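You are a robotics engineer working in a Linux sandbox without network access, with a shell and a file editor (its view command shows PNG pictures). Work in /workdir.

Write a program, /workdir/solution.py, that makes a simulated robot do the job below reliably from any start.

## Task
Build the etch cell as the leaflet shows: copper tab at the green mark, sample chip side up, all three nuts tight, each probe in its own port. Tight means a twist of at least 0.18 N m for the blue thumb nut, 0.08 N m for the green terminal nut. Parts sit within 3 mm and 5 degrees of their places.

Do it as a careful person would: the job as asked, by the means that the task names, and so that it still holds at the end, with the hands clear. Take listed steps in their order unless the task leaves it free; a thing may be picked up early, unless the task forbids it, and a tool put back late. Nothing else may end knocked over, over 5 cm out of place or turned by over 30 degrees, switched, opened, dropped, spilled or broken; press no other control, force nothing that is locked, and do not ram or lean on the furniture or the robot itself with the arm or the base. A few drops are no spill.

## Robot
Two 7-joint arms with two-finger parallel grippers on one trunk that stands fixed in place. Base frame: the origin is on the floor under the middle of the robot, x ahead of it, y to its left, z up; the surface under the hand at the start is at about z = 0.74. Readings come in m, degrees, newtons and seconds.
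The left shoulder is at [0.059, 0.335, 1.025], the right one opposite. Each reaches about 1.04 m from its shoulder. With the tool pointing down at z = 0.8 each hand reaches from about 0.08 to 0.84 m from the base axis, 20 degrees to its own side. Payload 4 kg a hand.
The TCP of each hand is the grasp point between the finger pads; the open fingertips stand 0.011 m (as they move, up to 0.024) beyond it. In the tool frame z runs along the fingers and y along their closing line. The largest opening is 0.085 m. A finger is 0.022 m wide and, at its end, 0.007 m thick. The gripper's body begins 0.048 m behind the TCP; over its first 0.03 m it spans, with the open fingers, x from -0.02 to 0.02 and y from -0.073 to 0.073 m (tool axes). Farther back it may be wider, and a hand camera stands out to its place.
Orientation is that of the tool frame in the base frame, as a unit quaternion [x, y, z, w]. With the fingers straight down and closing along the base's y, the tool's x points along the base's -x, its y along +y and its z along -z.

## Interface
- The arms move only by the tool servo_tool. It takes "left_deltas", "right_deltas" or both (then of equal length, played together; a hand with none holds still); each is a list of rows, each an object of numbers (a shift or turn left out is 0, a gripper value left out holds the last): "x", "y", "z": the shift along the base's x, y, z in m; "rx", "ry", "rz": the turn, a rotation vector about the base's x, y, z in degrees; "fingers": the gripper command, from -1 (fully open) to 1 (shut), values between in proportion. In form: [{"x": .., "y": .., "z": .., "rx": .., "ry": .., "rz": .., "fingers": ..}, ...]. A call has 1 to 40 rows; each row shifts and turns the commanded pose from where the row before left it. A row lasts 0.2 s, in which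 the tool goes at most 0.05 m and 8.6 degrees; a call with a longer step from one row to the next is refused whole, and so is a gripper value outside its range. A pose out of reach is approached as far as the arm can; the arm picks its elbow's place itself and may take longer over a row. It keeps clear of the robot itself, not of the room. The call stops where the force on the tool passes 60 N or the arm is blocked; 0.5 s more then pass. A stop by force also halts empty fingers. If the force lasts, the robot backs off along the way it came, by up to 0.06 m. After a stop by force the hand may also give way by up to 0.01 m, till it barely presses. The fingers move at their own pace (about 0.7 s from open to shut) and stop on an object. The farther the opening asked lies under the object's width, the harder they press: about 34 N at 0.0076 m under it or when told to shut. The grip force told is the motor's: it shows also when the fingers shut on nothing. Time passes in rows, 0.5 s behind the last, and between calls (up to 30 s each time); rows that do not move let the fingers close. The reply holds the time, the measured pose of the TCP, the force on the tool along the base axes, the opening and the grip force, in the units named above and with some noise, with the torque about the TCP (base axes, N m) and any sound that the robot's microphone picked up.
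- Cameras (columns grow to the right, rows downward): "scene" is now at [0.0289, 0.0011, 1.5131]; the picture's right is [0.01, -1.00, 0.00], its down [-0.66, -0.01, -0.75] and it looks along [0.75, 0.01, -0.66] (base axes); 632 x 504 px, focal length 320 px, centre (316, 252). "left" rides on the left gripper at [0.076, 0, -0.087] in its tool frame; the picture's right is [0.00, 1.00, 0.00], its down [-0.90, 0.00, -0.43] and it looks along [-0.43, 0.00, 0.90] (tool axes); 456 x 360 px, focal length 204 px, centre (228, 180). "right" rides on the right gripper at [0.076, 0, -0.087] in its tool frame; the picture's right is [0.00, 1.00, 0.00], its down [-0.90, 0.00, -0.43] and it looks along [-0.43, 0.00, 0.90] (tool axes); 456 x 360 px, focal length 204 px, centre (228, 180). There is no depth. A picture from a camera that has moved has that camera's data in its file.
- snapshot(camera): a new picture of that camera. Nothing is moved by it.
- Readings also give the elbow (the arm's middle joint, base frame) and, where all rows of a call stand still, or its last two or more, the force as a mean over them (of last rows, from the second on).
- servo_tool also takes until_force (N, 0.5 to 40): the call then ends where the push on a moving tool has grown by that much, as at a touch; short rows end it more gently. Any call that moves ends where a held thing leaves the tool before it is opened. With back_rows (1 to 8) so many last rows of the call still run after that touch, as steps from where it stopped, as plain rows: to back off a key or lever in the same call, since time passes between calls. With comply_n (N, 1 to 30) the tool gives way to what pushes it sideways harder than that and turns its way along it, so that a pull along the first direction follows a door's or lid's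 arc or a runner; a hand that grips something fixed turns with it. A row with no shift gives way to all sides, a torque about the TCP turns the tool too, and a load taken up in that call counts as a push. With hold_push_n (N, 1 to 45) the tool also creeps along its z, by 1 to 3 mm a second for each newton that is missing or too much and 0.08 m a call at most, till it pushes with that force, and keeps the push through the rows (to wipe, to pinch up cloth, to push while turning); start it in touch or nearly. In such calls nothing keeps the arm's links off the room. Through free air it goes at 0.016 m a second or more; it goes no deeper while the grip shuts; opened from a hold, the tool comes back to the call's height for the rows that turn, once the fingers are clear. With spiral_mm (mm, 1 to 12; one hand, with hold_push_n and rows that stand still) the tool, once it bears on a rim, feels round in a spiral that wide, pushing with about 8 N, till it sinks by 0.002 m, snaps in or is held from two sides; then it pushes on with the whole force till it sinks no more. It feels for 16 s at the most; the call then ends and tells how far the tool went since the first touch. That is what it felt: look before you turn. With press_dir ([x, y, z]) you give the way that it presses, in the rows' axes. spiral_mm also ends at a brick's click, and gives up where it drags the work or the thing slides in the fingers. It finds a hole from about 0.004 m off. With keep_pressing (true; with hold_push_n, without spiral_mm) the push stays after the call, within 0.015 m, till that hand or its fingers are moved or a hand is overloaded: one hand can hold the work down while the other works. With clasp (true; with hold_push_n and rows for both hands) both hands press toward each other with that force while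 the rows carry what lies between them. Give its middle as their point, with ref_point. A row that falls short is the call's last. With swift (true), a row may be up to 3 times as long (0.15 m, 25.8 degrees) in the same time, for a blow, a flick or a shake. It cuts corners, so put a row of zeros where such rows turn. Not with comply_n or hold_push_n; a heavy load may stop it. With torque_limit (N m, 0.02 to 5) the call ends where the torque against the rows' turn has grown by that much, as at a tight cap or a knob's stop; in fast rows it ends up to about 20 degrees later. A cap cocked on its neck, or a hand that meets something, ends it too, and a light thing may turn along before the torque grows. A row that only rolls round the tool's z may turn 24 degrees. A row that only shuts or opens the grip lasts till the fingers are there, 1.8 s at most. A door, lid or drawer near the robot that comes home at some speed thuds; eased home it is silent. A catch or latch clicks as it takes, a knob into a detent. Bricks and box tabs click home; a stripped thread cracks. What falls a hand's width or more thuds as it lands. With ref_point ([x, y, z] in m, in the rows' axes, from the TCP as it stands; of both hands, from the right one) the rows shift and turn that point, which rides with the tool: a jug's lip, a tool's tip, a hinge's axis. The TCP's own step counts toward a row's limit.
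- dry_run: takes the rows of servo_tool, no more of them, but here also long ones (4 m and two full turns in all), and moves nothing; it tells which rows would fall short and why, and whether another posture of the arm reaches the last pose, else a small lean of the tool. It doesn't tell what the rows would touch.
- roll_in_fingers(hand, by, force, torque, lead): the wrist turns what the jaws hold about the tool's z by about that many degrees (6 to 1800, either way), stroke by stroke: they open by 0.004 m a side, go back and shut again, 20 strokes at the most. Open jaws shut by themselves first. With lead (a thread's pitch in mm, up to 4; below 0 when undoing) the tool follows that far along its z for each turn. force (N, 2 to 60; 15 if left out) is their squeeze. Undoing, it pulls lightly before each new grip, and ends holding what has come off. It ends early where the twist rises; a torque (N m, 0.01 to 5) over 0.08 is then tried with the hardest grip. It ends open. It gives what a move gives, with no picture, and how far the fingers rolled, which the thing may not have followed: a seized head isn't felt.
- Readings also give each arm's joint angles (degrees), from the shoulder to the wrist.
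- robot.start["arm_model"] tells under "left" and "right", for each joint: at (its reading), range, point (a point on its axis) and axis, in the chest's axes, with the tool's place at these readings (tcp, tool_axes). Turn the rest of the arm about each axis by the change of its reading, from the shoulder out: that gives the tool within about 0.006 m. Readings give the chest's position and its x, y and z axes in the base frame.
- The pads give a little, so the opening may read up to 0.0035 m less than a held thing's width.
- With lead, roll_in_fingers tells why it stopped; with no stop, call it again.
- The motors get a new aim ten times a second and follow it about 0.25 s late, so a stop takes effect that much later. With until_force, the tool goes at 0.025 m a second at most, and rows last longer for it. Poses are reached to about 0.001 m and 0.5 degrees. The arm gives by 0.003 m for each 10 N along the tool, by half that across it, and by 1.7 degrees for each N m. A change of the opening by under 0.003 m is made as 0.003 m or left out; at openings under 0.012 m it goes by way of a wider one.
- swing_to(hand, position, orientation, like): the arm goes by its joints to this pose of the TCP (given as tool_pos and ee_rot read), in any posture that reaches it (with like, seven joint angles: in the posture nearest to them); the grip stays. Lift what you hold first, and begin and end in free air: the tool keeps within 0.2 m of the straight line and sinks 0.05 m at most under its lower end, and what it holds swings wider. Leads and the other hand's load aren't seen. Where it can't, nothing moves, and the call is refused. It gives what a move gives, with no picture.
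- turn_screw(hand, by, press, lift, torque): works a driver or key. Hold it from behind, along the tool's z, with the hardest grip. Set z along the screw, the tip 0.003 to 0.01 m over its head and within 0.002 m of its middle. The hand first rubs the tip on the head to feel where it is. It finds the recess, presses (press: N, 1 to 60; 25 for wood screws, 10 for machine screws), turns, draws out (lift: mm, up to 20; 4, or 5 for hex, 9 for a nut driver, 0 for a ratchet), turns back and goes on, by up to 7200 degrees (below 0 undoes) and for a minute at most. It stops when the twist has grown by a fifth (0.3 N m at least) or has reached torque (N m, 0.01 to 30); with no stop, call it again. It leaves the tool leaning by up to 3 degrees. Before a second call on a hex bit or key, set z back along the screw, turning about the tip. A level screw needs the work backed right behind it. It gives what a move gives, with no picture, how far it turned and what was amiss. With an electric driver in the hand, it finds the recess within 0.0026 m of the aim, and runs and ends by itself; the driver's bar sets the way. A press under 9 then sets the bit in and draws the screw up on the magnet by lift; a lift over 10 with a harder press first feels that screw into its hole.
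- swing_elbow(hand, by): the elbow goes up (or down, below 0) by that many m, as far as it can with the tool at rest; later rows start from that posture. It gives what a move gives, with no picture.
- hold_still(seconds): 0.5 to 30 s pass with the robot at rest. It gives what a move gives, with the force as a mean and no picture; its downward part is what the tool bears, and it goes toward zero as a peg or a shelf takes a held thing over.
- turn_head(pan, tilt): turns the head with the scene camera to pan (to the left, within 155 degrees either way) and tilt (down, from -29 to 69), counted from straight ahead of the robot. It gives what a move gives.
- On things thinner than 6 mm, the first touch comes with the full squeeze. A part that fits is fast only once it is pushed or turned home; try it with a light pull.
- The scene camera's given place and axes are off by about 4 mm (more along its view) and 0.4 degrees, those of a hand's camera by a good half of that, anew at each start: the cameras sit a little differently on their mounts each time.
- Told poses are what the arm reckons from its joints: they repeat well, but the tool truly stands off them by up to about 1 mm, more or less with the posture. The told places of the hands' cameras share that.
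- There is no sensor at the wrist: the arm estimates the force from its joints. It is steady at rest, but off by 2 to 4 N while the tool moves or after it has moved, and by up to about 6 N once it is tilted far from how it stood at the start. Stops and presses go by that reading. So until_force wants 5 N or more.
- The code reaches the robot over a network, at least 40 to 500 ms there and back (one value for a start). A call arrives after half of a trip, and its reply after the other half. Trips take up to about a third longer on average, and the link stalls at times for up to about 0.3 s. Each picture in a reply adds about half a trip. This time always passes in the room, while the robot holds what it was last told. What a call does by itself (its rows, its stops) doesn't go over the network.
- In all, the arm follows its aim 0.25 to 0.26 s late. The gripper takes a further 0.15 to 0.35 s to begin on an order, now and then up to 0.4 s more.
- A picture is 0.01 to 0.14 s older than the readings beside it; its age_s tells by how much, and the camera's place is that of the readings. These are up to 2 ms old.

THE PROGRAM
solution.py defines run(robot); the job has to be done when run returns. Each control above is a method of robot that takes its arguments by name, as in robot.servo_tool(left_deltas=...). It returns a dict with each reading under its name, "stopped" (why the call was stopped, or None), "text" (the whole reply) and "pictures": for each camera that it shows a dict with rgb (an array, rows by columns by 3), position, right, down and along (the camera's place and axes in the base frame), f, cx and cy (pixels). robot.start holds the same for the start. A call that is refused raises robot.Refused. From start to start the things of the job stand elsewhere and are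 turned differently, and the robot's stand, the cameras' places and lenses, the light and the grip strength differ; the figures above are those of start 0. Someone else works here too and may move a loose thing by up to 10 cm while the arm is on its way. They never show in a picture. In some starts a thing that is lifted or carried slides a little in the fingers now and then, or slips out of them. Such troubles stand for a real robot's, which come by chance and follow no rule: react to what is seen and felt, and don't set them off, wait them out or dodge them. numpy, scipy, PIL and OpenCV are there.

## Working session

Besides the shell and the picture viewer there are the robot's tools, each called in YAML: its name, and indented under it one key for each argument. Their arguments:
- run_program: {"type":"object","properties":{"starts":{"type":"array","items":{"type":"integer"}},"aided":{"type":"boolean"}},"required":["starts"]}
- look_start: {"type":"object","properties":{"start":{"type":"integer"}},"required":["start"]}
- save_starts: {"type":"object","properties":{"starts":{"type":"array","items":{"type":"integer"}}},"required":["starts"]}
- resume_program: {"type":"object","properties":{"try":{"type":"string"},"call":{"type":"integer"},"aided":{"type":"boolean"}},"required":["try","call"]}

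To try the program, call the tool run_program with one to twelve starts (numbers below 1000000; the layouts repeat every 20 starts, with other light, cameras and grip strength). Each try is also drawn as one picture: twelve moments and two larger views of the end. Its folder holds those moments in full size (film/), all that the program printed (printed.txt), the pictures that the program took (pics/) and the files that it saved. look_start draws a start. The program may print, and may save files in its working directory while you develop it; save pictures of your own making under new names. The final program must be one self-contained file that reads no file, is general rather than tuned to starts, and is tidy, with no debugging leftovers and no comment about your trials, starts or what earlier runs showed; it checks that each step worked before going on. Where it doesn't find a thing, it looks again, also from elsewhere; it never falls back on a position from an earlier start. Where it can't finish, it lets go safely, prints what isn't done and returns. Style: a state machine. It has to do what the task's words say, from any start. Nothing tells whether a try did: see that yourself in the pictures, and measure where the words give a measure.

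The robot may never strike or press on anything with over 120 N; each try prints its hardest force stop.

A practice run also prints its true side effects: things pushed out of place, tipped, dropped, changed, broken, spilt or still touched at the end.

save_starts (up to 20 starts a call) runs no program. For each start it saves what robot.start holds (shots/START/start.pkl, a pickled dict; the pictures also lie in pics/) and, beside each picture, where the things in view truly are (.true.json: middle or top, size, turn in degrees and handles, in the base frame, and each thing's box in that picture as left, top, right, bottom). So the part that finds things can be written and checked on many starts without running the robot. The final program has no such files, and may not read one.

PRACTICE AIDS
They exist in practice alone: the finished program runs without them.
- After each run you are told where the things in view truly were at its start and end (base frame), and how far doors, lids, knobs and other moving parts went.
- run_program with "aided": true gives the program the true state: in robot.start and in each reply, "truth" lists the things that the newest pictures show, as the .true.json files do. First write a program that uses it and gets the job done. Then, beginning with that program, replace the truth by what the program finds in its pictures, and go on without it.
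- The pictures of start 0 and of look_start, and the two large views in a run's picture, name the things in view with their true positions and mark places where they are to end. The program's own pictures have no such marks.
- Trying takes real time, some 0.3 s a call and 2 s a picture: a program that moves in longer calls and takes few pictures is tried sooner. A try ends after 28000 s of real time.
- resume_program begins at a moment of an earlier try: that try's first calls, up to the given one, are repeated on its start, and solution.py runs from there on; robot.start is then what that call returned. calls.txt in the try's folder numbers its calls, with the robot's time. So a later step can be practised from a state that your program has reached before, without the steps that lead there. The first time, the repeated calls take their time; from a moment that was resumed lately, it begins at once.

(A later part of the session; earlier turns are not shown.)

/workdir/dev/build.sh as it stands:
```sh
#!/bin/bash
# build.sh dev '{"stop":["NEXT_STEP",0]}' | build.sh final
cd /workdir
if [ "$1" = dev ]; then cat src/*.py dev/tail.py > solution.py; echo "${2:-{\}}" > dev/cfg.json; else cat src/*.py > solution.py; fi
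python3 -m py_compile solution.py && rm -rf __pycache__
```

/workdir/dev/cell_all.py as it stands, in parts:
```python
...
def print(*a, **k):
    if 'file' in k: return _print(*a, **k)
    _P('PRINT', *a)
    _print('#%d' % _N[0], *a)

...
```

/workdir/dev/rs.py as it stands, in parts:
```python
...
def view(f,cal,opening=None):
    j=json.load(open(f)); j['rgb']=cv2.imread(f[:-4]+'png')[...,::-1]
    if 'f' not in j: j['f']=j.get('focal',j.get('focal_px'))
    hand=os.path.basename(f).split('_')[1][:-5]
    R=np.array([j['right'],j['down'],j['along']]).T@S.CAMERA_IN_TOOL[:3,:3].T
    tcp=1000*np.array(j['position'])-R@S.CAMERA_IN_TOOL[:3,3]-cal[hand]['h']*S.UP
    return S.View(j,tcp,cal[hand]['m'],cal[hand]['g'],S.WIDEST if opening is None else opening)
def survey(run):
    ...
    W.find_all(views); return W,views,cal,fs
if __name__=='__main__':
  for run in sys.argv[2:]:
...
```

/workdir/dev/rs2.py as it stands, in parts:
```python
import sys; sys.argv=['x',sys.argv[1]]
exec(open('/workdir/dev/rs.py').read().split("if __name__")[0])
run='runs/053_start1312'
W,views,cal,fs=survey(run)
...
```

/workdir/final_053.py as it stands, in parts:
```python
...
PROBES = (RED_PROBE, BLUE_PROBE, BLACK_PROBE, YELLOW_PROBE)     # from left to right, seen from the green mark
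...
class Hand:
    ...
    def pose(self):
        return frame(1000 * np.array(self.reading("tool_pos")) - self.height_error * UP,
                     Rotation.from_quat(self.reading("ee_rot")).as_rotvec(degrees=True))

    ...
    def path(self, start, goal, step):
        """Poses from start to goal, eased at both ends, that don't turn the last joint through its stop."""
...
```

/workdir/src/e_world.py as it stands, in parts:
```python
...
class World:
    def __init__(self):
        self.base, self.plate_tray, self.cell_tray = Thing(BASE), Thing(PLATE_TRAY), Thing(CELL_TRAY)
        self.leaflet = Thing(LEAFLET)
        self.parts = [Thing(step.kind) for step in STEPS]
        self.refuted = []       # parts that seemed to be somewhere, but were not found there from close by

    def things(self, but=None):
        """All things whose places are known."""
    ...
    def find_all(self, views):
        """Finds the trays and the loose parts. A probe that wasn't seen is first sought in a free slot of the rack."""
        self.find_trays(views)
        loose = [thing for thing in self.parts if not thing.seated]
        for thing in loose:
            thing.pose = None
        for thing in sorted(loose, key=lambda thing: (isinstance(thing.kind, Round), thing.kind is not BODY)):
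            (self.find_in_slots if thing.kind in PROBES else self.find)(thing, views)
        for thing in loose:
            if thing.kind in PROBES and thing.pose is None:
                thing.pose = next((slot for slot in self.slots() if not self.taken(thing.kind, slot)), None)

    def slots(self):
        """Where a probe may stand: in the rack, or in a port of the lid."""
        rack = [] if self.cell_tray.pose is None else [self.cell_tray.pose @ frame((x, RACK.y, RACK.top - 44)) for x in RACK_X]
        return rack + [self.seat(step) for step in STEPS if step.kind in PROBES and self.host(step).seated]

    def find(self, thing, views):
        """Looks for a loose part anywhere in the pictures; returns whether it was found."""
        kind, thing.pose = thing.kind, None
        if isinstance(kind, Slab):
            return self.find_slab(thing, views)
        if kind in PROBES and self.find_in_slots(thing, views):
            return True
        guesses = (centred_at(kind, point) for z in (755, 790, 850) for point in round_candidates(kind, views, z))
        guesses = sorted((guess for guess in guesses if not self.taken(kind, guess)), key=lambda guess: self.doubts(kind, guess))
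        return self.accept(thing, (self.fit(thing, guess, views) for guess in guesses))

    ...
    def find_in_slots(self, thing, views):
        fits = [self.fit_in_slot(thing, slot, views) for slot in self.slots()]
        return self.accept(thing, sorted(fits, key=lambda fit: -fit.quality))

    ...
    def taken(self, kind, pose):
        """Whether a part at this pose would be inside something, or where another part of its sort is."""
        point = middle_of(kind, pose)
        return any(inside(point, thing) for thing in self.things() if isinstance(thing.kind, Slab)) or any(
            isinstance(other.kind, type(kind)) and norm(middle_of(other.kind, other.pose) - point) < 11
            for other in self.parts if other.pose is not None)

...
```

View /workdir/pics/a.png

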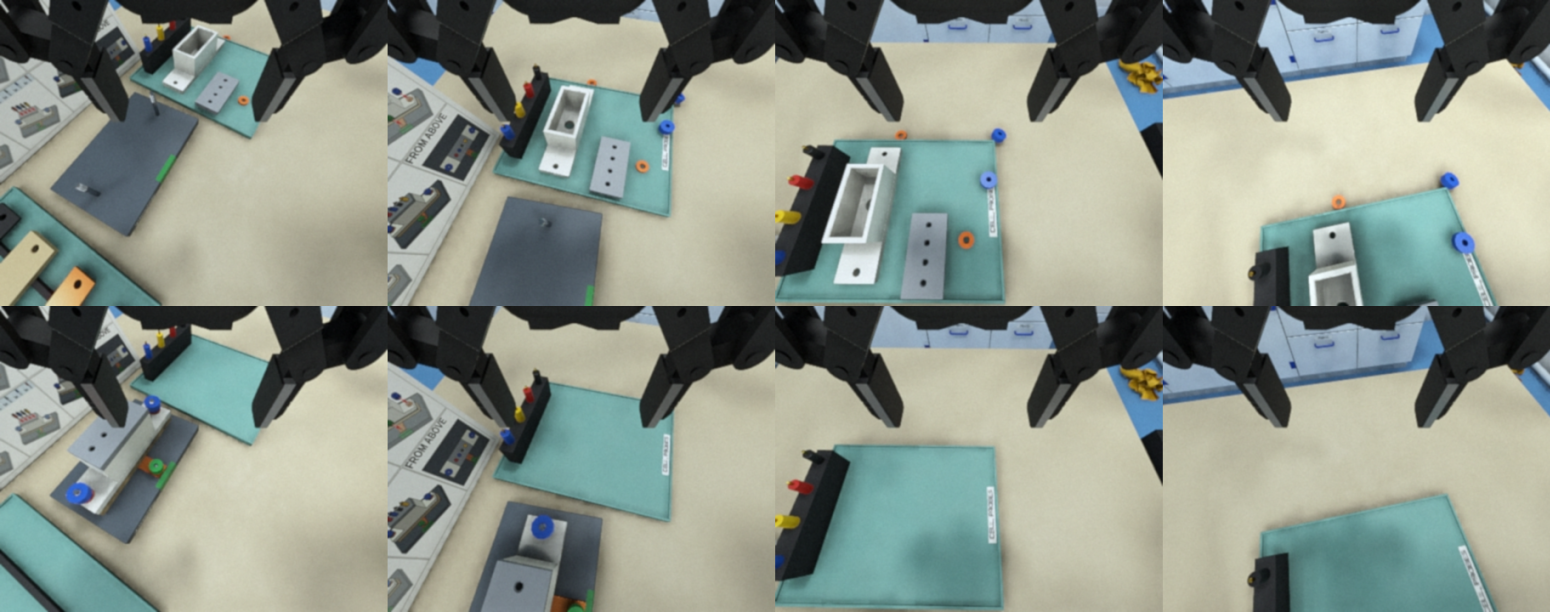

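```bash
cd /workdir && python3 - <<'EOF'
p='src/e_world.py'; s=open(p).read()
def rep(a,b):
    global s
    assert s.count(a)==1,a
    s=s.replace(a,b)
rep('''        self.refuted = []       # parts that seemed to be somewhere, but were not found there from close by
''','''        self.refuted = []       # parts that seemed to be somewhere, but were not found there from close by
        self.unseen = []        # probes that are only assumed to stand in the rack
''')
rep('''        """Finds the trays and the loose parts. A probe that wasn't seen is first sought in a free slot of the rack."""
''','''        """Finds the trays and the loose parts."""
''')
rep('''            (self.find_in_slots if thing.kind in PROBES else self.find)(thing, views)
        for thing in loose:
            if thing.kind in PROBES and thing.pose is None:
                thing.pose = next((slot for slot in self.slots() if not self.taken(thing.kind, slot)), None)
''','''            if thing.kind not in PROBES:
                self.find(thing, views)
        self.find_probes([thing for thing in loose if thing.kind in PROBES], views)

    def find_probes(self, probes, views):
        """Looks for these probes in the slots. One that isn't seen is assumed to stand in a free slot of the rack."""
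        for thing in probes:
            thing.pose = None
        self.unseen = [thing for thing in probes if not self.find_in_slots(thing, views)]
        for thing in self.unseen:
            thing.pose = next((slot for slot in self.slots() if not self.taken(thing.kind, slot)), None)
''')
rep('''        if kind in PROBES and self.find_in_slots(thing, views):
            return True
''','''        if kind in PROBES:      # it may stand where another one is assumed to
            self.find_probes([*(other for other in self.unseen if other is not thing and not other.seated), thing], views)
            if thing not in self.unseen:
                return True
            thing.pose = None
''')
open(p,'w').write(s)
EOF
cat src/*.py > cand.py && python3 -m py_compile cand.py && diff final_053.py cand.py
cat > dev/rs3.py <<'EOF'
import sys; sys.argv=['x',sys.argv[1]]
exec(open('/workdir/dev/rs.py').read().split("if __name__")[0])
W,views,cal,fs=survey('runs/053_start1312')
def byn(n): return view([f for f in fs if int(os.path.basename(f).split('_')[0])==n][0],cal)
def show(tag): print(tag,{t.kind.name.split()[0]:None if t.pose is None else round(t.pose[1,3]) for t in W.parts if t.kind in S.PROBES},'unseen',[t.kind.name for t in getattr(W,'unseen',[])])
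print([(t.kind.name,None if t.pose is None else np.round(t.pose[:3,3]).tolist()) for t in W.parts if t.kind not in S.PROBES])
show('survey')
for t in W.parts:
    if t.kind not in S.PROBES: t.pose=None
y,b=(next(t for t in W.parts if t.kind is k) for k in (S.YELLOW_PROBE,S.BLUE_PROBE))
print('pictures without the rack:',W.find(y,[byn(890),byn(893)])); show(' ')
print('close pictures:',W.find(y,[byn(855),byn(858)])); show(' ')
EOF
(python3 dev/rs3.py final_053.py > /tmp/old.txt 2>&1 &  python3 dev/rs3.py cand.py > /tmp/new.txt 2>&1; wait); echo OLD; cat /tmp/old.txt; echo NEW; cat /tmp/new.txt
```

```text
1591a1592
>         self.unseen = []        # probes that are only assumed to stand in the rack
1651c1652
<         """Finds the trays and the loose parts. A probe that wasn't seen is first sought in a free slot of the rack."""
---
>         """Finds the trays and the loose parts."""
1657,1660c1658,1668
<             (self.find_in_slots if thing.kind in PROBES else self.find)(thing, views)
<         for thing in loose:
<             if thing.kind in PROBES and thing.pose is None:
<                 thing.pose = next((slot for slot in self.slots() if not self.taken(thing.kind, slot)), None)
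---
>             if thing.kind not in PROBES:
>                 self.find(thing, views)
>         self.find_probes([thing for thing in loose if thing.kind in PROBES], views)
> 
>     def find_probes(self, probes, views):
>         """Looks for these probes in the slots. One that isn't seen is assumed to stand in a free slot of the rack."""
>         for thing in probes:
>             thing.pose = None
>         self.unseen = [thing for thing in probes if not self.find_in_slots(thing, views)]
>         for thing in self.unseen:
>             thing.pose = next((slot for slot in self.slots() if not self.taken(thing.kind, slot)), None)
1672,1673c1680,1684
<         if kind in PROBES and self.find_in_slots(thing, views):
<             return True
---
>         if kind in PROBES:      # it may stand where another one is assumed to
>             self.find_probes([*(other for other in self.unseen if other is not thing and not other.seated), thing], views)
>             if thing not in self.unseen:
>                 return True
>             thing.pose = None
OLD
[('copper plate', [594.0, 236.0, 756.0]), ('beige sample plate', [671.0, 236.0, 756.0]), ('purple chip sample', [524.0, 155.0, 748.0]), ('black seal plate', [749.0, 236.0, 756.0]), ('white cell body', [685.0, -296.0, 748.0]), ('orange ring', [541.0, -249.0, 748.0]), ('orange ring', [670.0, -429.0, 740.0]), ('blue thumb nut', [506.0, -336.0, 748.0]), ('blue thumb nut', [474.0, -430.0, 753.0]), ('green terminal nut', [471.0, 340.0, 751.0]), ('grey lid', [595.0, -234.0, 748.0])]
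survey {'yellow': -229, 'black': -362, 'blue': -273, 'red': -318} unseen []
pictures without the rack: False
  {'yellow': None, 'black': -362, 'blue': -273, 'red': -318} unseen []
close pictures: False
  {'yellow': None, 'black': -362, 'blue': -273, 'red': -318} unseen []
NEW
[('copper plate', [594.0, 236.0, 756.0]), ('beige sample plate', [671.0, 236.0, 756.0]), ('purple chip sample', [524.0, 155.0, 748.0]), ('black seal plate', [749.0, 236.0, 756.0]), ('white cell body', [685.0, -296.0, 748.0]), ('orange ring', [541.0, -249.0, 748.0]), ('orange ring', [670.0, -429.0, 740.0]), ('blue thumb nut', [506.0, -336.0, 748.0]), ('blue thumb nut', [474.0, -430.0, 753.0]), ('green terminal nut', [471.0, 340.0, 751.0]), ('grey lid', [595.0, -234.0, 748.0])]
survey {'yellow': -229, 'black': -362, 'blue': -273, 'red': -318} unseen ['yellow probe', 'blue probe']
pictures without the rack: False
  {'yellow': None, 'black': -362, 'blue': -229, 'red': -318} unseen ['blue probe', 'yellow probe']
close pictures: True
  {'yellow': -274, 'black': -362, 'blue': -230, 'red': -318} unseen []
```

```bash
cd /workdir && bash dev/build.sh final && cmp solution.py cand.py && cp solution.py final_054.py && rm cand.py && md5sum solution.py && for n in 1452 1500 1522 1543 1567 1591 1615 1636 1659 1686 1718; do ls -d runs/*_start$n 2>/dev/null; done; awk 'length>130' solution.py | wc -l
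```

```text
f3f200afaff8a9f930df50dab7a37062  solution.py
2
```

run_program:
  starts: [1312,1452,1500,1522,1543,1567,1591,1615,1636,1659,1686,1718]
  aided: false

```text
start 1312: the program ran to its end; ended at 2295 s after 1056 calls; force stops 0; side effects: none; picture: runs/054_start1312/film.png
truly, at the start (base frame, m): etch cell base middle [0.66, -0.034, 0.779], turned -86.0 degrees; copper contact plate middle [0.571, 0.235, 0.765], turned -90.0 degrees; beige sample plate middle [0.672, 0.235, 0.761], turned -90.0 degrees; purple chip sample middle [0.525, 0.155, 0.753], turned -90.0 degrees; black seal plate middle [0.75, 0.235, 0.758], turned -90.0 degrees; white cell body middle [0.685, -0.295, 0.775], turned -90.0 degrees; orange spacer ring middle [0.67, -0.428, 0.742], turned -124.0 degrees; orange spacer ring middle [0.541, -0.248, 0.75], turned 79.0 degrees; grey cell lid middle [0.595, -0.233, 0.756], turned -90.0 degrees; red counter electrode middle [0.762, -0.317, 0.787], turned -90.0 degrees; blue reference electrode middle [0.762, -0.229, 0.787], turned -90.0 degrees; black heat probe middle [0.762, -0.361, 0.787], turned -90.0 degrees; yellow gas tube middle [0.762, -0.273, 0.787], turned -90.0 degrees; blue thumb nut middle [0.506, -0.335, 0.756], turned -87.0 degrees; blue thumb nut middle [0.484, -0.423, 0.75], turned -86.0 degrees; green terminal nut middle [0.464, 0.339, 0.75], turned 99.0 degrees
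truly, at the end (base frame, m): etch cell base middle [0.66, -0.034, 0.779], turned -86.0 degrees; copper contact plate middle [0.636, -0.036, 0.77], turned -86.0 degrees; beige sample plate middle [0.661, -0.034, 0.771], turned -86.0 degrees; white cell body middle [0.66, -0.034, 0.808], turned -86.0 degrees; grey cell lid middle [0.661, -0.033, 0.838], turned -86.0 degrees; red counter electrode middle [0.658, 0.001, 0.839], turned -45.0 degrees; blue reference electrode middle [0.66, -0.022, 0.839], turned -45.0 degrees; black heat probe middle [0.661, -0.045, 0.839], turned -14.0 degrees; yellow gas tube middle [0.663, -0.067, 0.839], turned -31.0 degrees; blue thumb nut middle [0.654, 0.052, 0.806], turned -38.0 degrees; blue thumb nut middle [0.666, -0.12, 0.806], turned -41.0 degrees; green terminal nut middle [0.604, -0.038, 0.774], turned 41.0 degrees; probe parts board middle [0.64, -0.295, 0.767], turned -90.0 degrees; plate parts board middle [0.64, 0.235, 0.748], turned -90.0 degrees
blue thumb nut: it is no longer where it was seen
blue thumb nut: looking for it
The etch cell is built.

start 1452: the program ran to its end; ended at 2494 s after 1058 calls; force stops 0; side effects: none; picture: runs/054_start1452/film.png
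truly, at the start (base frame, m): etch cell base middle [0.66, -0.034, 0.779], turned -86.0 degrees; copper contact plate middle [0.571, 0.235, 0.765], turned -90.0 degrees; beige sample plate middle [0.672, 0.235, 0.761], turned -90.0 degrees; purple chip sample middle [0.525, 0.155, 0.753], turned -90.0 degrees; black seal plate middle [0.75, 0.235, 0.758], turned -90.0 degrees; white cell body middle [0.685, -0.295, 0.775], turned -90.0 degrees; orange spacer ring middle [0.541, -0.248, 0.75], turned 79.0 degrees; grey cell lid middle [0.595, -0.233, 0.756], turned -90.0 degrees; red counter electrode middle [0.762, -0.317, 0.787], turned -90.0 degrees; blue reference electrode middle [0.762, -0.229, 0.787], turned -90.0 degrees; black heat probe middle [0.762, -0.361, 0.787], turned -90.0 degrees; yellow gas tube middle [0.762, -0.273, 0.787], turned -90.0 degrees; blue thumb nut middle [0.506, -0.335, 0.756], turned -87.0 degrees; blue thumb nut middle [0.484, -0.423, 0.75], turned -86.0 degrees; green terminal nut middle [0.464, 0.339, 0.75], turned 99.0 degrees; probe parts board middle [0.64, -0.295, 0.767], turned -90.0 degrees
truly, at the end (base frame, m): etch cell base middle [0.66, -0.034, 0.779], turned -86.0 degrees; copper contact plate middle [0.636, -0.036, 0.77], turned -86.0 degrees; beige sample plate middle [0.661, -0.033, 0.771], turned -86.0 degrees; black seal plate middle [0.66, -0.034, 0.778], turned -86.0 degrees; white cell body middle [0.66, -0.033, 0.808], turned -86.0 degrees; orange spacer ring middle [0.666, -0.119, 0.795], turned -124.0 degrees; grey cell lid middle [0.661, -0.034, 0.838], turned -86.0 degrees; red counter electrode middle [0.659, 0.0, 0.839], turned -45.0 degrees; blue reference electrode middle [0.66, -0.022,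 0.839], turned -45.0 degrees; black heat probe middle [0.662, -0.045, 0.839], turned -15.0 degrees; yellow gas tube middle [0.663, -0.067, 0.839], turned -73.0 degrees; blue thumb nut middle [0.654, 0.052, 0.806], turned -58.0 degrees; blue thumb nut middle [0.666, -0.12, 0.806], turned -52.0 degrees; green terminal nut middle [0.604, -0.038, 0.774], turned -135.0 degrees; probe parts board middle [0.64, -0.295, 0.767], turned -90.0 degrees; plate parts board middle [0.64, 0.235, 0.748], turned -90.0 degrees
green terminal nut: the right hand did not get where it was sent: stopped in row 5 (right hand): the held thing left the tool; the commanded pose is now the measured one
yellow probe: the right hand did not get where it was sent: stopped in row 14 (right hand): the held thing left the tool; the commanded pose is now the measured one
yellow probe: looking for it
The etch cell is built.

start 1500: the program ran to its end; ended at 2457 s after 965 calls; force stops 0; side effects: none; picture: runs/054_start1500/film.png
truly, at the start (base frame, m): etch cell base middle [0.64, -0.029, 0.779], turned -91.0 degrees; copper contact plate middle [0.571, 0.235, 0.765], turned -90.0 degrees; beige sample plate middle [0.672, 0.235, 0.761], turned -90.0 degrees; purple chip sample middle [0.525, 0.155, 0.753], turned -90.0 degrees; black seal plate middle [0.75, 0.235, 0.758], turned -90.0 degrees; white cell body middle [0.685, -0.295, 0.775], turned -90.0 degrees; orange spacer ring middle [0.597, -0.332, 0.75], turned -105.0 degrees; orange spacer ring middle [0.6, -0.379, 0.75], turned -90.0 degrees; grey cell lid middle [0.595, -0.233, 0.756], turned -90.0 degrees; red counter electrode middle [0.762, -0.317, 0.787], turned -90.0 degrees; blue reference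 electrode middle [0.762, -0.229, 0.787], turned -90.0 degrees; black heat probe middle [0.762, -0.361, 0.787], turned -90.0 degrees; yellow gas tube middle [0.762, -0.273, 0.787], turned -90.0 degrees; blue thumb nut middle [0.507, -0.273, 0.756], turned 14.0 degrees; blue thumb nut middle [0.535, -0.381, 0.756], turned 90.0 degrees; green terminal nut middle [0.48, 0.326, 0.75], turned -164.0 degrees
truly, at the end (base frame, m): etch cell base middle [0.64, -0.029, 0.779], turned -91.0 degrees; copper contact plate middle [0.616, -0.029, 0.77], turned -91.0 degrees; beige sample plate middle [0.64, -0.029, 0.771], turned -91.0 degrees; black seal plate middle [0.64, -0.029, 0.778], turned -90.0 degrees; white cell body middle [0.639, -0.03, 0.808], turned -91.0 degrees; orange spacer ring middle [0.641, 0.056, 0.795], turned -90.0 degrees; grey cell lid middle [0.639, -0.029, 0.838], turned -91.0 degrees; red counter electrode middle [0.64, 0.005, 0.839], turned -31.0 degrees; blue reference electrode middle [0.64, -0.017, 0.839], turned -45.0 degrees; black heat probe middle [0.64, -0.041, 0.839], turned -14.0 degrees; yellow gas tube middle [0.639, -0.064, 0.839], turned -45.0 degrees; blue thumb nut middle [0.641, 0.057, 0.806], turned 19.0 degrees; blue thumb nut middle [0.639, -0.115, 0.806], turned 101.0 degrees; green terminal nut middle [0.584, -0.028, 0.774], turned -99.0 degrees; probe parts board middle [0.64, -0.295, 0.767], turned -90.0 degrees; plate parts board middle [0.64, 0.235, 0.748], turned -90.0 degrees
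blue thumb nut: it is no longer where it was seen
blue thumb nut: looking for it
The etch cell is built.

start 1522: the program ran to its end; ended at 2480 s after 1155 calls; force stops 0; side effects: none; picture: runs/054_start1522/film.png
truly, at the start (base frame, m): etch cell base middle [0.676, -0.035, 0.779], turned -85.0 degrees; copper contact plate middle [0.564, 0.269, 0.765], turned -90.0 degrees; beige sample plate middle [0.665, 0.269, 0.761], turned -90.0 degrees; purple chip sample middle [0.518, 0.189, 0.753], turned -90.0 degrees; black seal plate middle [0.743, 0.27, 0.758], turned -90.0 degrees; white cell body middle [0.685, -0.295, 0.775], turned -90.0 degrees; orange spacer ring middle [0.509, -0.259, 0.75], turned 151.0 degrees; orange spacer ring middle [0.611, -0.389, 0.75], turned 65.0 degrees; grey cell lid middle [0.595, -0.233, 0.756], turned -90.0 degrees; red counter electrode middle [0.762, -0.317, 0.787], turned -90.0 degrees; blue reference electrode middle [0.762, -0.229, 0.787], turned -90.0 degrees; black heat probe middle [0.762, -0.361, 0.787], turned -90.0 degrees; yellow gas tube middle [0.762, -0.273, 0.787], turned -90.0 degrees; blue thumb nut middle [0.535, -0.323, 0.756], turned 90.0 degrees; blue thumb nut middle [0.559, -0.39, 0.756], turned 135.0 degrees; green terminal nut middle [0.518, 0.349, 0.756], turned 90.0 degrees
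truly, at the end (base frame, m): etch cell base middle [0.676, -0.035, 0.779], turned -85.0 degrees; copper contact plate middle [0.652, -0.038, 0.77], turned -85.0 degrees; beige sample plate middle [0.677, -0.035, 0.771], turned -85.0 degrees; white cell body middle [0.676, -0.036, 0.808], turned -85.0 degrees; grey cell lid middle [0.676, -0.036, 0.838], turned -85.0 degrees; red counter electrode middle [0.673, -0.002, 0.839], turned -60.0 degrees; blue reference electrode middle [0.675, -0.025, 0.839], turned -75.0 degrees; black heat probe middle [0.678, -0.047, 0.839], turned -66.0 degrees; yellow gas tube middle [0.68, -0.07, 0.839], turned -45.0 degrees; blue thumb nut middle [0.668, 0.05, 0.806], turned 118.0 degrees; blue thumb nut middle [0.684, -0.121, 0.806], turned 143.0 degrees; green terminal nut middle [0.62, -0.041, 0.774], turned -12.0 degrees; plate parts board middle [0.633, 0.269, 0.748], turned -90.0 degrees; probe parts board middle [0.64, -0.295, 0.767], turned -90.0 degrees
black seal plate: the left hand did not get where it was sent: stopped in row 7 (left hand): the held thing left the tool; the commanded pose is now the measured one
black probe: the right hand did not get where it was sent: stopped in row 20 (right hand): the held thing left the tool; the commanded pose is now the measured one
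black probe: looking for it
black probe: it does not get any nearer to its seat
black probe: it is no longer where it was seen
black probe: looking for it
The etch cell is built.

start 1543: the program ran to its end; ended at 2536 s after 941 calls; force stops 0; side effects: none; picture: runs/054_start1543/film.png
truly, at the start (base frame, m): etch cell base middle [0.654, -0.038, 0.779], turned -90.0 degrees; copper contact plate middle [0.572, 0.272, 0.765], turned -93.0 degrees; beige sample plate middle [0.673, 0.266, 0.761], turned -93.0 degrees; purple chip sample middle [0.521, 0.195, 0.753], turned -93.0 degrees; black seal plate middle [0.75, 0.262, 0.758], turned -93.0 degrees; white cell body middle [0.685, -0.295, 0.775], turned -90.0 degrees; orange spacer ring middle [0.487, -0.427, 0.742], turned -122.0 degrees; orange spacer ring middle [0.615, -0.367, 0.75], turned 125.0 degrees; grey cell lid middle [0.595, -0.233, 0.756], turned -90.0 degrees; red counter electrode middle [0.762, -0.317, 0.787], turned -90.0 degrees; blue reference electrode middle [0.762, -0.229, 0.787], turned -90.0 degrees; black heat probe middle [0.762, -0.361, 0.787], turned -90.0 degrees; yellow gas tube middle [0.762, -0.273, 0.787], turned -90.0 degrees; blue thumb nut middle [0.526, -0.276, 0.756], turned 67.0 degrees; blue thumb nut middle [0.535, -0.381, 0.756], turned 90.0 degrees; green terminal nut middle [0.531, 0.355, 0.756], turned 87.0 degrees
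truly, at the end (base frame, m): etch cell base middle [0.654, -0.038, 0.779], turned -90.0 degrees; copper contact plate middle [0.63, -0.038, 0.77], turned -90.0 degrees; beige sample plate middle [0.654, -0.038, 0.771], turned -90.0 degrees; white cell body middle [0.654, -0.037, 0.808], turned -90.0 degrees; orange spacer ring middle [0.653, -0.124, 0.795], turned -93.0 degrees; orange spacer ring middle [0.654, 0.048, 0.795], turned 155.0 degrees; grey cell lid middle [0.653, -0.038, 0.838], turned -90.0 degrees; blue reference electrode middle [0.653, -0.026, 0.839], turned -45.0 degrees; blue thumb nut middle [0.655, 0.048, 0.806], turned 91.0 degrees; blue thumb nut middle [0.654, -0.124, 0.806], turned 101.0 degrees; green terminal nut middle [0.598, -0.038, 0.774], turned -22.0 degrees; probe parts board middle [0.64, -0.295, 0.767], turned -90.0 degrees; plate parts board middle [0.641, 0.268, 0.748], turned -93.0 degrees
The etch cell is built.

start 1567: the program ran to its end; ended at 2123 s after 1008 calls; force stops 0; side effects: none; picture: runs/054_start1567/film.png
truly, at the start (base frame, m): etch cell base middle [0.658, 0.025, 0.779], turned -96.0 degrees; copper contact plate middle [0.572, 0.303, 0.765], turned -88.0 degrees; beige sample plate middle [0.673, 0.306, 0.761], turned -88.0 degrees; purple chip sample middle [0.528, 0.221, 0.753], turned -88.0 degrees; black seal plate middle [0.751, 0.308, 0.758], turned -88.0 degrees; white cell body middle [0.685, -0.245, 0.775], turned -90.0 degrees; orange spacer ring middle [0.472, -0.293, 0.742], turned 25.0 degrees; orange spacer ring middle [0.6, -0.329, 0.75], turned -90.0 degrees; grey cell lid middle [0.595, -0.183, 0.756], turned -90.0 degrees; red counter electrode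 middle [0.762, -0.267, 0.787], turned -90.0 degrees; blue reference electrode middle [0.762, -0.179, 0.787], turned -90.0 degrees; black heat probe middle [0.762, -0.311, 0.787], turned -90.0 degrees; yellow gas tube middle [0.762, -0.223, 0.787], turned -90.0 degrees; blue thumb nut middle [0.529, -0.285, 0.756], turned -90.0 degrees; blue thumb nut middle [0.535, -0.331, 0.756], turned 90.0 degrees; green terminal nut middle [0.523, 0.381, 0.756], turned 92.0 degrees
truly, at the end (base frame, m): etch cell base middle [0.658, 0.025, 0.779], turned -96.0 degrees; copper contact plate middle [0.634, 0.028, 0.77], turned -96.0 degrees; beige sample plate middle [0.658, 0.026, 0.771], turned -96.0 degrees; white cell body middle [0.659, 0.026, 0.808], turned -96.0 degrees; orange spacer ring middle [0.649, -0.06, 0.795], turned 113.0 degrees; grey cell lid middle [0.659, 0.026, 0.838], turned -96.0 degrees; red counter electrode middle [0.662, 0.06, 0.839], turned -74.0 degrees; blue reference electrode middle [0.66, 0.037, 0.839], turned -65.0 degrees; black heat probe middle [0.658, 0.015, 0.839], turned -60.0 degrees; yellow gas tube middle [0.655, -0.008, 0.839], turned -45.0 degrees; blue thumb nut middle [0.667, 0.111, 0.806], turned -64.0 degrees; blue thumb nut middle [0.649, -0.06, 0.806], turned 88.0 degrees; green terminal nut middle [0.602, 0.031, 0.774], turned -27.0 degrees; plate parts board middle [0.641, 0.305, 0.748], turned -88.0 degrees; probe parts board middle [0.64, -0.245, 0.767], turned -90.0 degrees
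grey lid: it is no longer where it was seen
grey lid: looking for it
grey lid: the right hand did not get where it was sent: stopped in row 5 (right hand): the held thing left the tool; the commanded pose is now the measured one
blue probe: the right hand did not get where it was sent: stopped in row 7 (right hand): the held thing left the tool; the commanded pose is now the measured one
The etch cell is built.

start 1591: the program ran to its end; ended at 2087 s after 927 calls; force stops 0; side effects: none; picture: runs/054_start1591/film.png
truly, at the start (base frame, m): etch cell base middle [0.642, -0.025, 0.779], turned -91.0 degrees; copper contact plate middle [0.564, 0.257, 0.765], turned -86.0 degrees; beige sample plate middle [0.664, 0.264, 0.761], turned -86.0 degrees; purple chip sample middle [0.523, 0.174, 0.753], turned -86.0 degrees; black seal plate middle [0.742, 0.269, 0.758], turned -86.0 degrees; white cell body middle [0.685, -0.295, 0.775], turned -90.0 degrees; orange spacer ring middle [0.528, -0.251, 0.75], turned -157.0 degrees; orange spacer ring middle [0.6, -0.379, 0.75], turned -90.0 degrees; grey cell lid middle [0.595, -0.233, 0.756], turned -90.0 degrees; red counter electrode middle [0.762, -0.317, 0.787], turned -90.0 degrees; blue reference electrode middle [0.762, -0.229, 0.787], turned -90.0 degrees; black heat probe middle [0.762, -0.361, 0.787], turned -90.0 degrees; yellow gas tube middle [0.762, -0.273, 0.787], turned -90.0 degrees; blue thumb nut middle [0.479, -0.266, 0.75], turned 56.0 degrees; blue thumb nut middle [0.508, -0.383, 0.756], turned 102.0 degrees; green terminal nut middle [0.496, 0.258, 0.756], turned 0.0 degrees
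truly, at the end (base frame, m): etch cell base middle [0.642, -0.025, 0.779], turned -91.0 degrees; copper contact plate middle [0.618, -0.024, 0.77], turned -91.0 degrees; beige sample plate middle [0.642, -0.025, 0.771], turned -91.0 degrees; white cell body middle [0.643, -0.024, 0.808], turned -91.0 degrees; orange spacer ring middle [0.644, 0.061, 0.795], turned -142.0 degrees; orange spacer ring middle [0.641, -0.11, 0.795], turned -60.0 degrees; grey cell lid middle [0.643, -0.024, 0.838], turned -91.0 degrees; blue thumb nut middle [0.644, 0.061, 0.806], turned 74.0 degrees; blue thumb nut middle [0.641, -0.111, 0.806], turned 111.0 degrees; green terminal nut middle [0.586, -0.024, 0.774], turned -103.0 degrees; probe parts board middle [0.641, -0.295, 0.767], turned -90.0 degrees; plate parts board middle [0.633, 0.262, 0.748], turned -86.0 degrees
blue thumb nut: it is no longer where it was seen
blue thumb nut: looking for it
The etch cell is built.

start 1615: the program ran to its end; ended at 2049 s after 889 calls; force stops 0; side effects: none; picture: runs/054_start1615/film.png
truly, at the start (base frame, m): etch cell base middle [0.634, -0.033, 0.779], turned -90.0 degrees; copper contact plate middle [0.547, 0.261, 0.765], turned -94.0 degrees; beige sample plate middle [0.648, 0.255, 0.761], turned -94.0 degrees; purple chip sample middle [0.497, 0.184, 0.753], turned -94.0 degrees; black seal plate middle [0.726, 0.25, 0.758], turned -94.0 degrees; white cell body middle [0.685, -0.295, 0.775], turned -90.0 degrees; orange spacer ring middle [0.627, -0.333, 0.75], turned 110.0 degrees; orange spacer ring middle [0.6, -0.379, 0.75], turned -90.0 degrees; grey cell lid middle [0.595, -0.233, 0.756], turned -90.0 degrees; red counter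 electrode middle [0.762, -0.317, 0.787], turned -90.0 degrees; blue reference electrode middle [0.762, -0.229, 0.787], turned -90.0 degrees; black heat probe middle [0.762, -0.361, 0.787], turned -90.0 degrees; yellow gas tube middle [0.762, -0.273, 0.787], turned -90.0 degrees; blue thumb nut middle [0.511, -0.312, 0.756], turned -84.0 degrees; blue thumb nut middle [0.535, -0.381, 0.756], turned 90.0 degrees; green terminal nut middle [0.507, 0.344, 0.756], turned 86.0 degrees
truly, at the end (base frame, m): etch cell base middle [0.634, -0.033, 0.779], turned -90.0 degrees; copper contact plate middle [0.61, -0.033, 0.77], turned -90.0 degrees; beige sample plate middle [0.635, -0.033, 0.771], turned -90.0 degrees; white cell body middle [0.634, -0.033, 0.808], turned -90.0 degrees; orange spacer ring middle [0.634, 0.052, 0.795], turned 125.0 degrees; orange spacer ring middle [0.634, -0.119, 0.795], turned -60.0 degrees; grey cell lid middle [0.635, -0.034, 0.838], turned -90.0 degrees; red counter electrode middle [0.635, 0.0, 0.839], turned -33.0 degrees; blue reference electrode middle [0.635, -0.022, 0.839], turned -31.0 degrees; black heat probe middle [0.635, -0.045, 0.839], turned -15.0 degrees; yellow gas tube middle [0.635, -0.068, 0.839], turned -30.0 degrees; blue thumb nut middle [0.634, 0.053, 0.806], turned -75.0 degrees; blue thumb nut middle [0.634, -0.119, 0.806], turned 95.0 degrees; green terminal nut middle [0.578, -0.033, 0.774], turned -22.0 degrees; plate parts board middle [0.616, 0.257, 0.748], turned -94.0 degrees; probe parts board middle [0.64, -0.295, 0.767], turned -90.0 degrees
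yellow probe: looking for it
The etch cell is built.

start 1636: the program ran to its end; ended at 2211 s after 1048 calls; force stops 0; side effects: none; picture: runs/054_start1636/film.png
truly, at the start (base frame, m): etch cell base middle [0.648, -0.033, 0.779], turned -89.0 degrees; copper contact plate middle [0.577, 0.251, 0.765], turned -90.0 degrees; beige sample plate middle [0.678, 0.251, 0.761], turned -90.0 degrees; purple chip sample middle [0.532, 0.17, 0.753], turned -90.0 degrees; black seal plate middle [0.756, 0.252, 0.758], turned -90.0 degrees; white cell body middle [0.685, -0.295, 0.775], turned -90.0 degrees; orange spacer ring middle [0.513, -0.26, 0.75], turned -69.0 degrees; orange spacer ring middle [0.563, -0.37, 0.75], turned -69.0 degrees; grey cell lid middle [0.595, -0.233, 0.756], turned -90.0 degrees; red counter electrode middle [0.762, -0.317, 0.787], turned -90.0 degrees; blue reference electrode middle [0.762, -0.229, 0.787], turned -90.0 degrees; black heat probe middle [0.762, -0.361, 0.787], turned -90.0 degrees; yellow gas tube middle [0.762, -0.273, 0.787], turned -90.0 degrees; blue thumb nut middle [0.515, -0.339, 0.756], turned 72.0 degrees; blue thumb nut middle [0.587, -0.457, 0.748], turned -27.0 degrees; green terminal nut middle [0.485, 0.36, 0.748], turned -28.0 degrees
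truly, at the end (base frame, m): etch cell base middle [0.647, -0.033, 0.779], turned -89.0 degrees; copper contact plate middle [0.624, -0.034, 0.77], turned -89.0 degrees; beige sample plate middle [0.648, -0.033, 0.771], turned -89.0 degrees; black seal plate middle [0.648, -0.033, 0.778], turned -89.0 degrees; white cell body middle [0.648, -0.034, 0.808], turned -89.0 degrees; orange spacer ring middle [0.647, 0.052, 0.795], turned 74.0 degrees; grey cell lid middle [0.648, -0.033, 0.838], turned -89.0 degrees; red counter electrode middle [0.648, 0.001, 0.839], turned -45.0 degrees; blue reference electrode middle [0.648, -0.022, 0.839], turned -45.0 degrees; yellow gas tube middle [0.649, -0.067, 0.839], turned -64.0 degrees; blue thumb nut middle [0.646, 0.053, 0.806], turned 46.0 degrees; blue thumb nut middle [0.649, -0.119, 0.806], turned -27.0 degrees; green terminal nut middle [0.592, -0.034, 0.774], turned -50.0 degrees; probe parts board middle [0.64, -0.295, 0.767], turned -90.0 degrees; plate parts board middle [0.647, 0.251, 0.748], turned -90.0 degrees
orange ring: the right hand did not get where it was sent: stopped in row 16 (right hand): the held thing left the tool; the commanded pose is now the measured one
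orange ring: looking for it
blue thumb nut: the right hand did not get where it was sent: stopped in row 20 (right hand): the held thing left the tool; the commanded pose is now the measured one
blue thumb nut: looking for it
green terminal nut: it is no longer where it was seen
green terminal nut: looking for it
The etch cell is built.

start 1659: the program ran to its end; ended at 2085 s after 979 calls; force stops 0; side effects: none; picture: runs/054_start1659/film.png
truly, at the start (base frame, m): etch cell base middle [0.634, -0.037, 0.779], turned -94.0 degrees; copper contact plate middle [0.571, 0.235, 0.765], turned -90.0 degrees; beige sample plate middle [0.672, 0.235, 0.761], turned -90.0 degrees; purple chip sample middle [0.525, 0.155, 0.753], turned -90.0 degrees; black seal plate middle [0.75, 0.235, 0.758], turned -90.0 degrees; white cell body middle [0.685, -0.295, 0.775], turned -90.0 degrees; orange spacer ring middle [0.577, -0.326, 0.75], turned -66.0 degrees; orange spacer ring middle [0.536, -0.26, 0.75], turned 127.0 degrees; grey cell lid middle [0.595, -0.233, 0.756], turned -90.0 degrees; red counter electrode middle [0.762, -0.317, 0.787], turned -90.0 degrees; blue reference electrode middle [0.762, -0.229, 0.787], turned -90.0 degrees; black heat probe middle [0.762, -0.361, 0.787], turned -90.0 degrees; yellow gas tube middle [0.762, -0.273, 0.787], turned -90.0 degrees; blue thumb nut middle [0.535, -0.323, 0.756], turned 90.0 degrees; blue thumb nut middle [0.519, -0.379, 0.756], turned 31.0 degrees; green terminal nut middle [0.48, 0.265, 0.748], turned 158.0 degrees
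truly, at the end (base frame, m): etch cell base middle [0.633, -0.037, 0.779], turned -94.0 degrees; copper contact plate middle [0.61, -0.035, 0.77], turned -94.0 degrees; beige sample plate middle [0.633, -0.036, 0.771], turned -94.0 degrees; black seal plate middle [0.633, -0.037, 0.778], turned -94.0 degrees; white cell body middle [0.634, -0.037, 0.808], turned -94.0 degrees; grey cell lid middle [0.633, -0.037, 0.838], turned -94.0 degrees; red counter electrode middle [0.636, -0.003, 0.839], turned -31.0 degrees; blue reference electrode middle [0.634, -0.026, 0.839], turned -31.0 degrees; black heat probe middle [0.632, -0.049, 0.839], turned -14.0 degrees; yellow gas tube middle [0.631, -0.071, 0.839], turned -30.0 degrees; blue thumb nut middle [0.639, 0.049, 0.806], turned 112.0 degrees; blue thumb nut middle [0.628, -0.123, 0.806], turned 44.0 degrees; green terminal nut middle [0.578, -0.033, 0.774], turned 140.0 degrees; probe parts board middle [0.64, -0.295, 0.767], turned -90.0 degrees; plate parts board middle [0.64, 0.235, 0.748], turned -90.0 degrees
copper plate: it does not go in
The etch cell is built.

start 1686: the program ran to its end; ended at 2395 s after 1102 calls; force stops 0; side effects: none; picture: runs/054_start1686/film.png
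truly, at the start (base frame, m): etch cell base middle [0.668, -0.092, 0.779], turned -90.0 degrees; copper contact plate middle [0.553, 0.298, 0.761], turned 98.0 degrees; beige sample plate middle [0.672, 0.185, 0.761], turned -90.0 degrees; purple chip sample middle [0.525, 0.105, 0.753], turned -90.0 degrees; black seal plate middle [0.75, 0.185, 0.758], turned -90.0 degrees; white cell body middle [0.685, -0.345, 0.775], turned -90.0 degrees; orange spacer ring middle [0.6, -0.373, 0.75], turned -90.0 degrees; orange spacer ring middle [0.6, -0.429, 0.75], turned -90.0 degrees; grey cell lid middle [0.595, -0.283, 0.756], turned -90.0 degrees; red counter electrode middle [0.762, -0.367, 0.787], turned -90.0 degrees; blue reference electrode middle [0.762, -0.279, 0.787], turned -90.0 degrees; black heat probe middle [0.762, -0.411, 0.787], turned -90.0 degrees; yellow gas tube middle [0.762, -0.323, 0.787], turned -90.0 degrees; blue thumb nut middle [0.515, -0.336, 0.756], turned 99.0 degrees; blue thumb nut middle [0.613, -0.527, 0.748], turned -94.0 degrees; green terminal nut middle [0.813, 0.155, 0.75], turned 78.0 degrees
truly, at the end (base frame, m): etch cell base middle [0.668, -0.092, 0.779], turned -90.0 degrees; copper contact plate middle [0.644, -0.093, 0.77], turned -90.0 degrees; beige sample plate middle [0.668, -0.092, 0.771], turned -89.0 degrees; white cell body middle [0.669, -0.092, 0.808], turned -90.0 degrees; grey cell lid middle [0.669, -0.092, 0.838], turned -90.0 degrees; red counter electrode middle [0.669, -0.058, 0.839], turned -32.0 degrees; blue reference electrode middle [0.668, -0.081, 0.839], turned -31.0 degrees; black heat probe middle [0.669, -0.104, 0.839], turned -15.0 degrees; yellow gas tube middle [0.669, -0.127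, 0.839], turned -33.0 degrees; blue thumb nut middle [0.668, -0.006, 0.806], turned 111.0 degrees; blue thumb nut middle [0.669, -0.178, 0.806], turned 62.0 degrees; green terminal nut middle [0.612, -0.093, 0.774], turned 70.0 degrees; probe parts board middle [0.64, -0.345, 0.767], turned -90.0 degrees
white cell body: the right hand did not get where it was sent: stopped in row 9 (right hand): the held thing left the tool; the commanded pose is now the measured one
white cell body: looking for it
The etch cell is built.

start 1718: the program ran to its end; ended at 2281 s after 1065 calls; force stops 0; side effects: none; picture: runs/054_start1718/film.png
truly, at the start (base frame, m): etch cell base middle [0.646, 0.068, 0.779], turned -93.0 degrees; copper contact plate middle [0.571, 0.335, 0.765], turned -90.0 degrees; beige sample plate middle [0.672, 0.335, 0.761], turned -90.0 degrees; purple chip sample middle [0.525, 0.255, 0.753], turned -90.0 degrees; black seal plate middle [0.75, 0.335, 0.758], turned -90.0 degrees; white cell body middle [0.685, -0.195, 0.775], turned -90.0 degrees; orange spacer ring middle [0.607, -0.233, 0.75], turned -176.0 degrees; orange spacer ring middle [0.521, -0.169, 0.75], turned 57.0 degrees; grey cell lid middle [0.595, -0.133, 0.756], turned -90.0 degrees; red counter electrode middle [0.762, -0.217, 0.787], turned -90.0 degrees; blue reference electrode middle [0.762, -0.129, 0.787], turned -90.0 degrees; black heat probe middle [0.762, -0.261, 0.787], turned -90.0 degrees; yellow gas tube middle [0.762, -0.173, 0.787], turned -90.0 degrees; blue thumb nut middle [0.536, -0.287, 0.756], turned 22.0 degrees; blue thumb nut middle [0.464, -0.315, 0.752], turned -12.0 degrees; green terminal nut middle [0.466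, 0.399, 0.75], turned -78.0 degrees
truly, at the end (base frame, m): etch cell base middle [0.646, 0.068, 0.779], turned -93.0 degrees; copper contact plate middle [0.622, 0.069, 0.77], turned -93.0 degrees; beige sample plate middle [0.647, 0.068, 0.771], turned -93.0 degrees; white cell body middle [0.646, 0.068, 0.808], turned -93.0 degrees; grey cell lid middle [0.646, 0.068, 0.838], turned -93.0 degrees; blue reference electrode middle [0.647, 0.08, 0.839], turned 174.0 degrees; black heat probe middle [0.645, 0.057, 0.839], turned -72.0 degrees; yellow gas tube middle [0.644, 0.034, 0.839], turned -63.0 degrees; blue thumb nut middle [0.65, 0.154, 0.806], turned 53.0 degrees; blue thumb nut middle [0.642, -0.018, 0.806], turned -23.0 degrees; green terminal nut middle [0.59, 0.071, 0.774], turned 167.0 degrees; plate parts board middle [0.64, 0.335, 0.748], turned -90.0 degrees
grey lid: it is no longer where it was seen
grey lid: looking for it
blue probe: the right hand did not get where it was sent: stopped in row 13 (right hand): the held thing left the tool; the commanded pose is now the measured one
blue probe: looking for it
The etch cell is built.
```

```bash
cd /workdir && md5sum solution.py final_054.py runs/054_start*/solution.py | awk '{print $1}' | sort | uniq -c && python3 - <<'EOF'
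import glob,os,cv2,numpy as np
ims=[]
for d in sorted(glob.glob('runs/054_start*')):
    fs=sorted(glob.glob(d+'/pics/*.png'),key=lambda f:int(os.path.basename(f).split('_')[0]))
    im=cv2.rotate(cv2.imread(fs[-2]),cv2.ROTATE_180); cv2.putText(im,d[-4:],(4,20),0,.7,(0,0,255),2); ims.append(im)
cv2.imwrite('pics/end054.png',np.vstack([np.hstack(ims[i:i+4]) for i in range(0,12,4)]))
EOF
ls runs/054_start1591/film
```

```text
     14 f3f200afaff8a9f930df50dab7a37062
00_0s.png
01_47s.png
02_88s.png
03_194s.png
04_302s.png
05_418s.png
06_642s.png
07_910s.png
08_1182s.png
09_1465s.png
10_1712s.png
11_2087s.png
```

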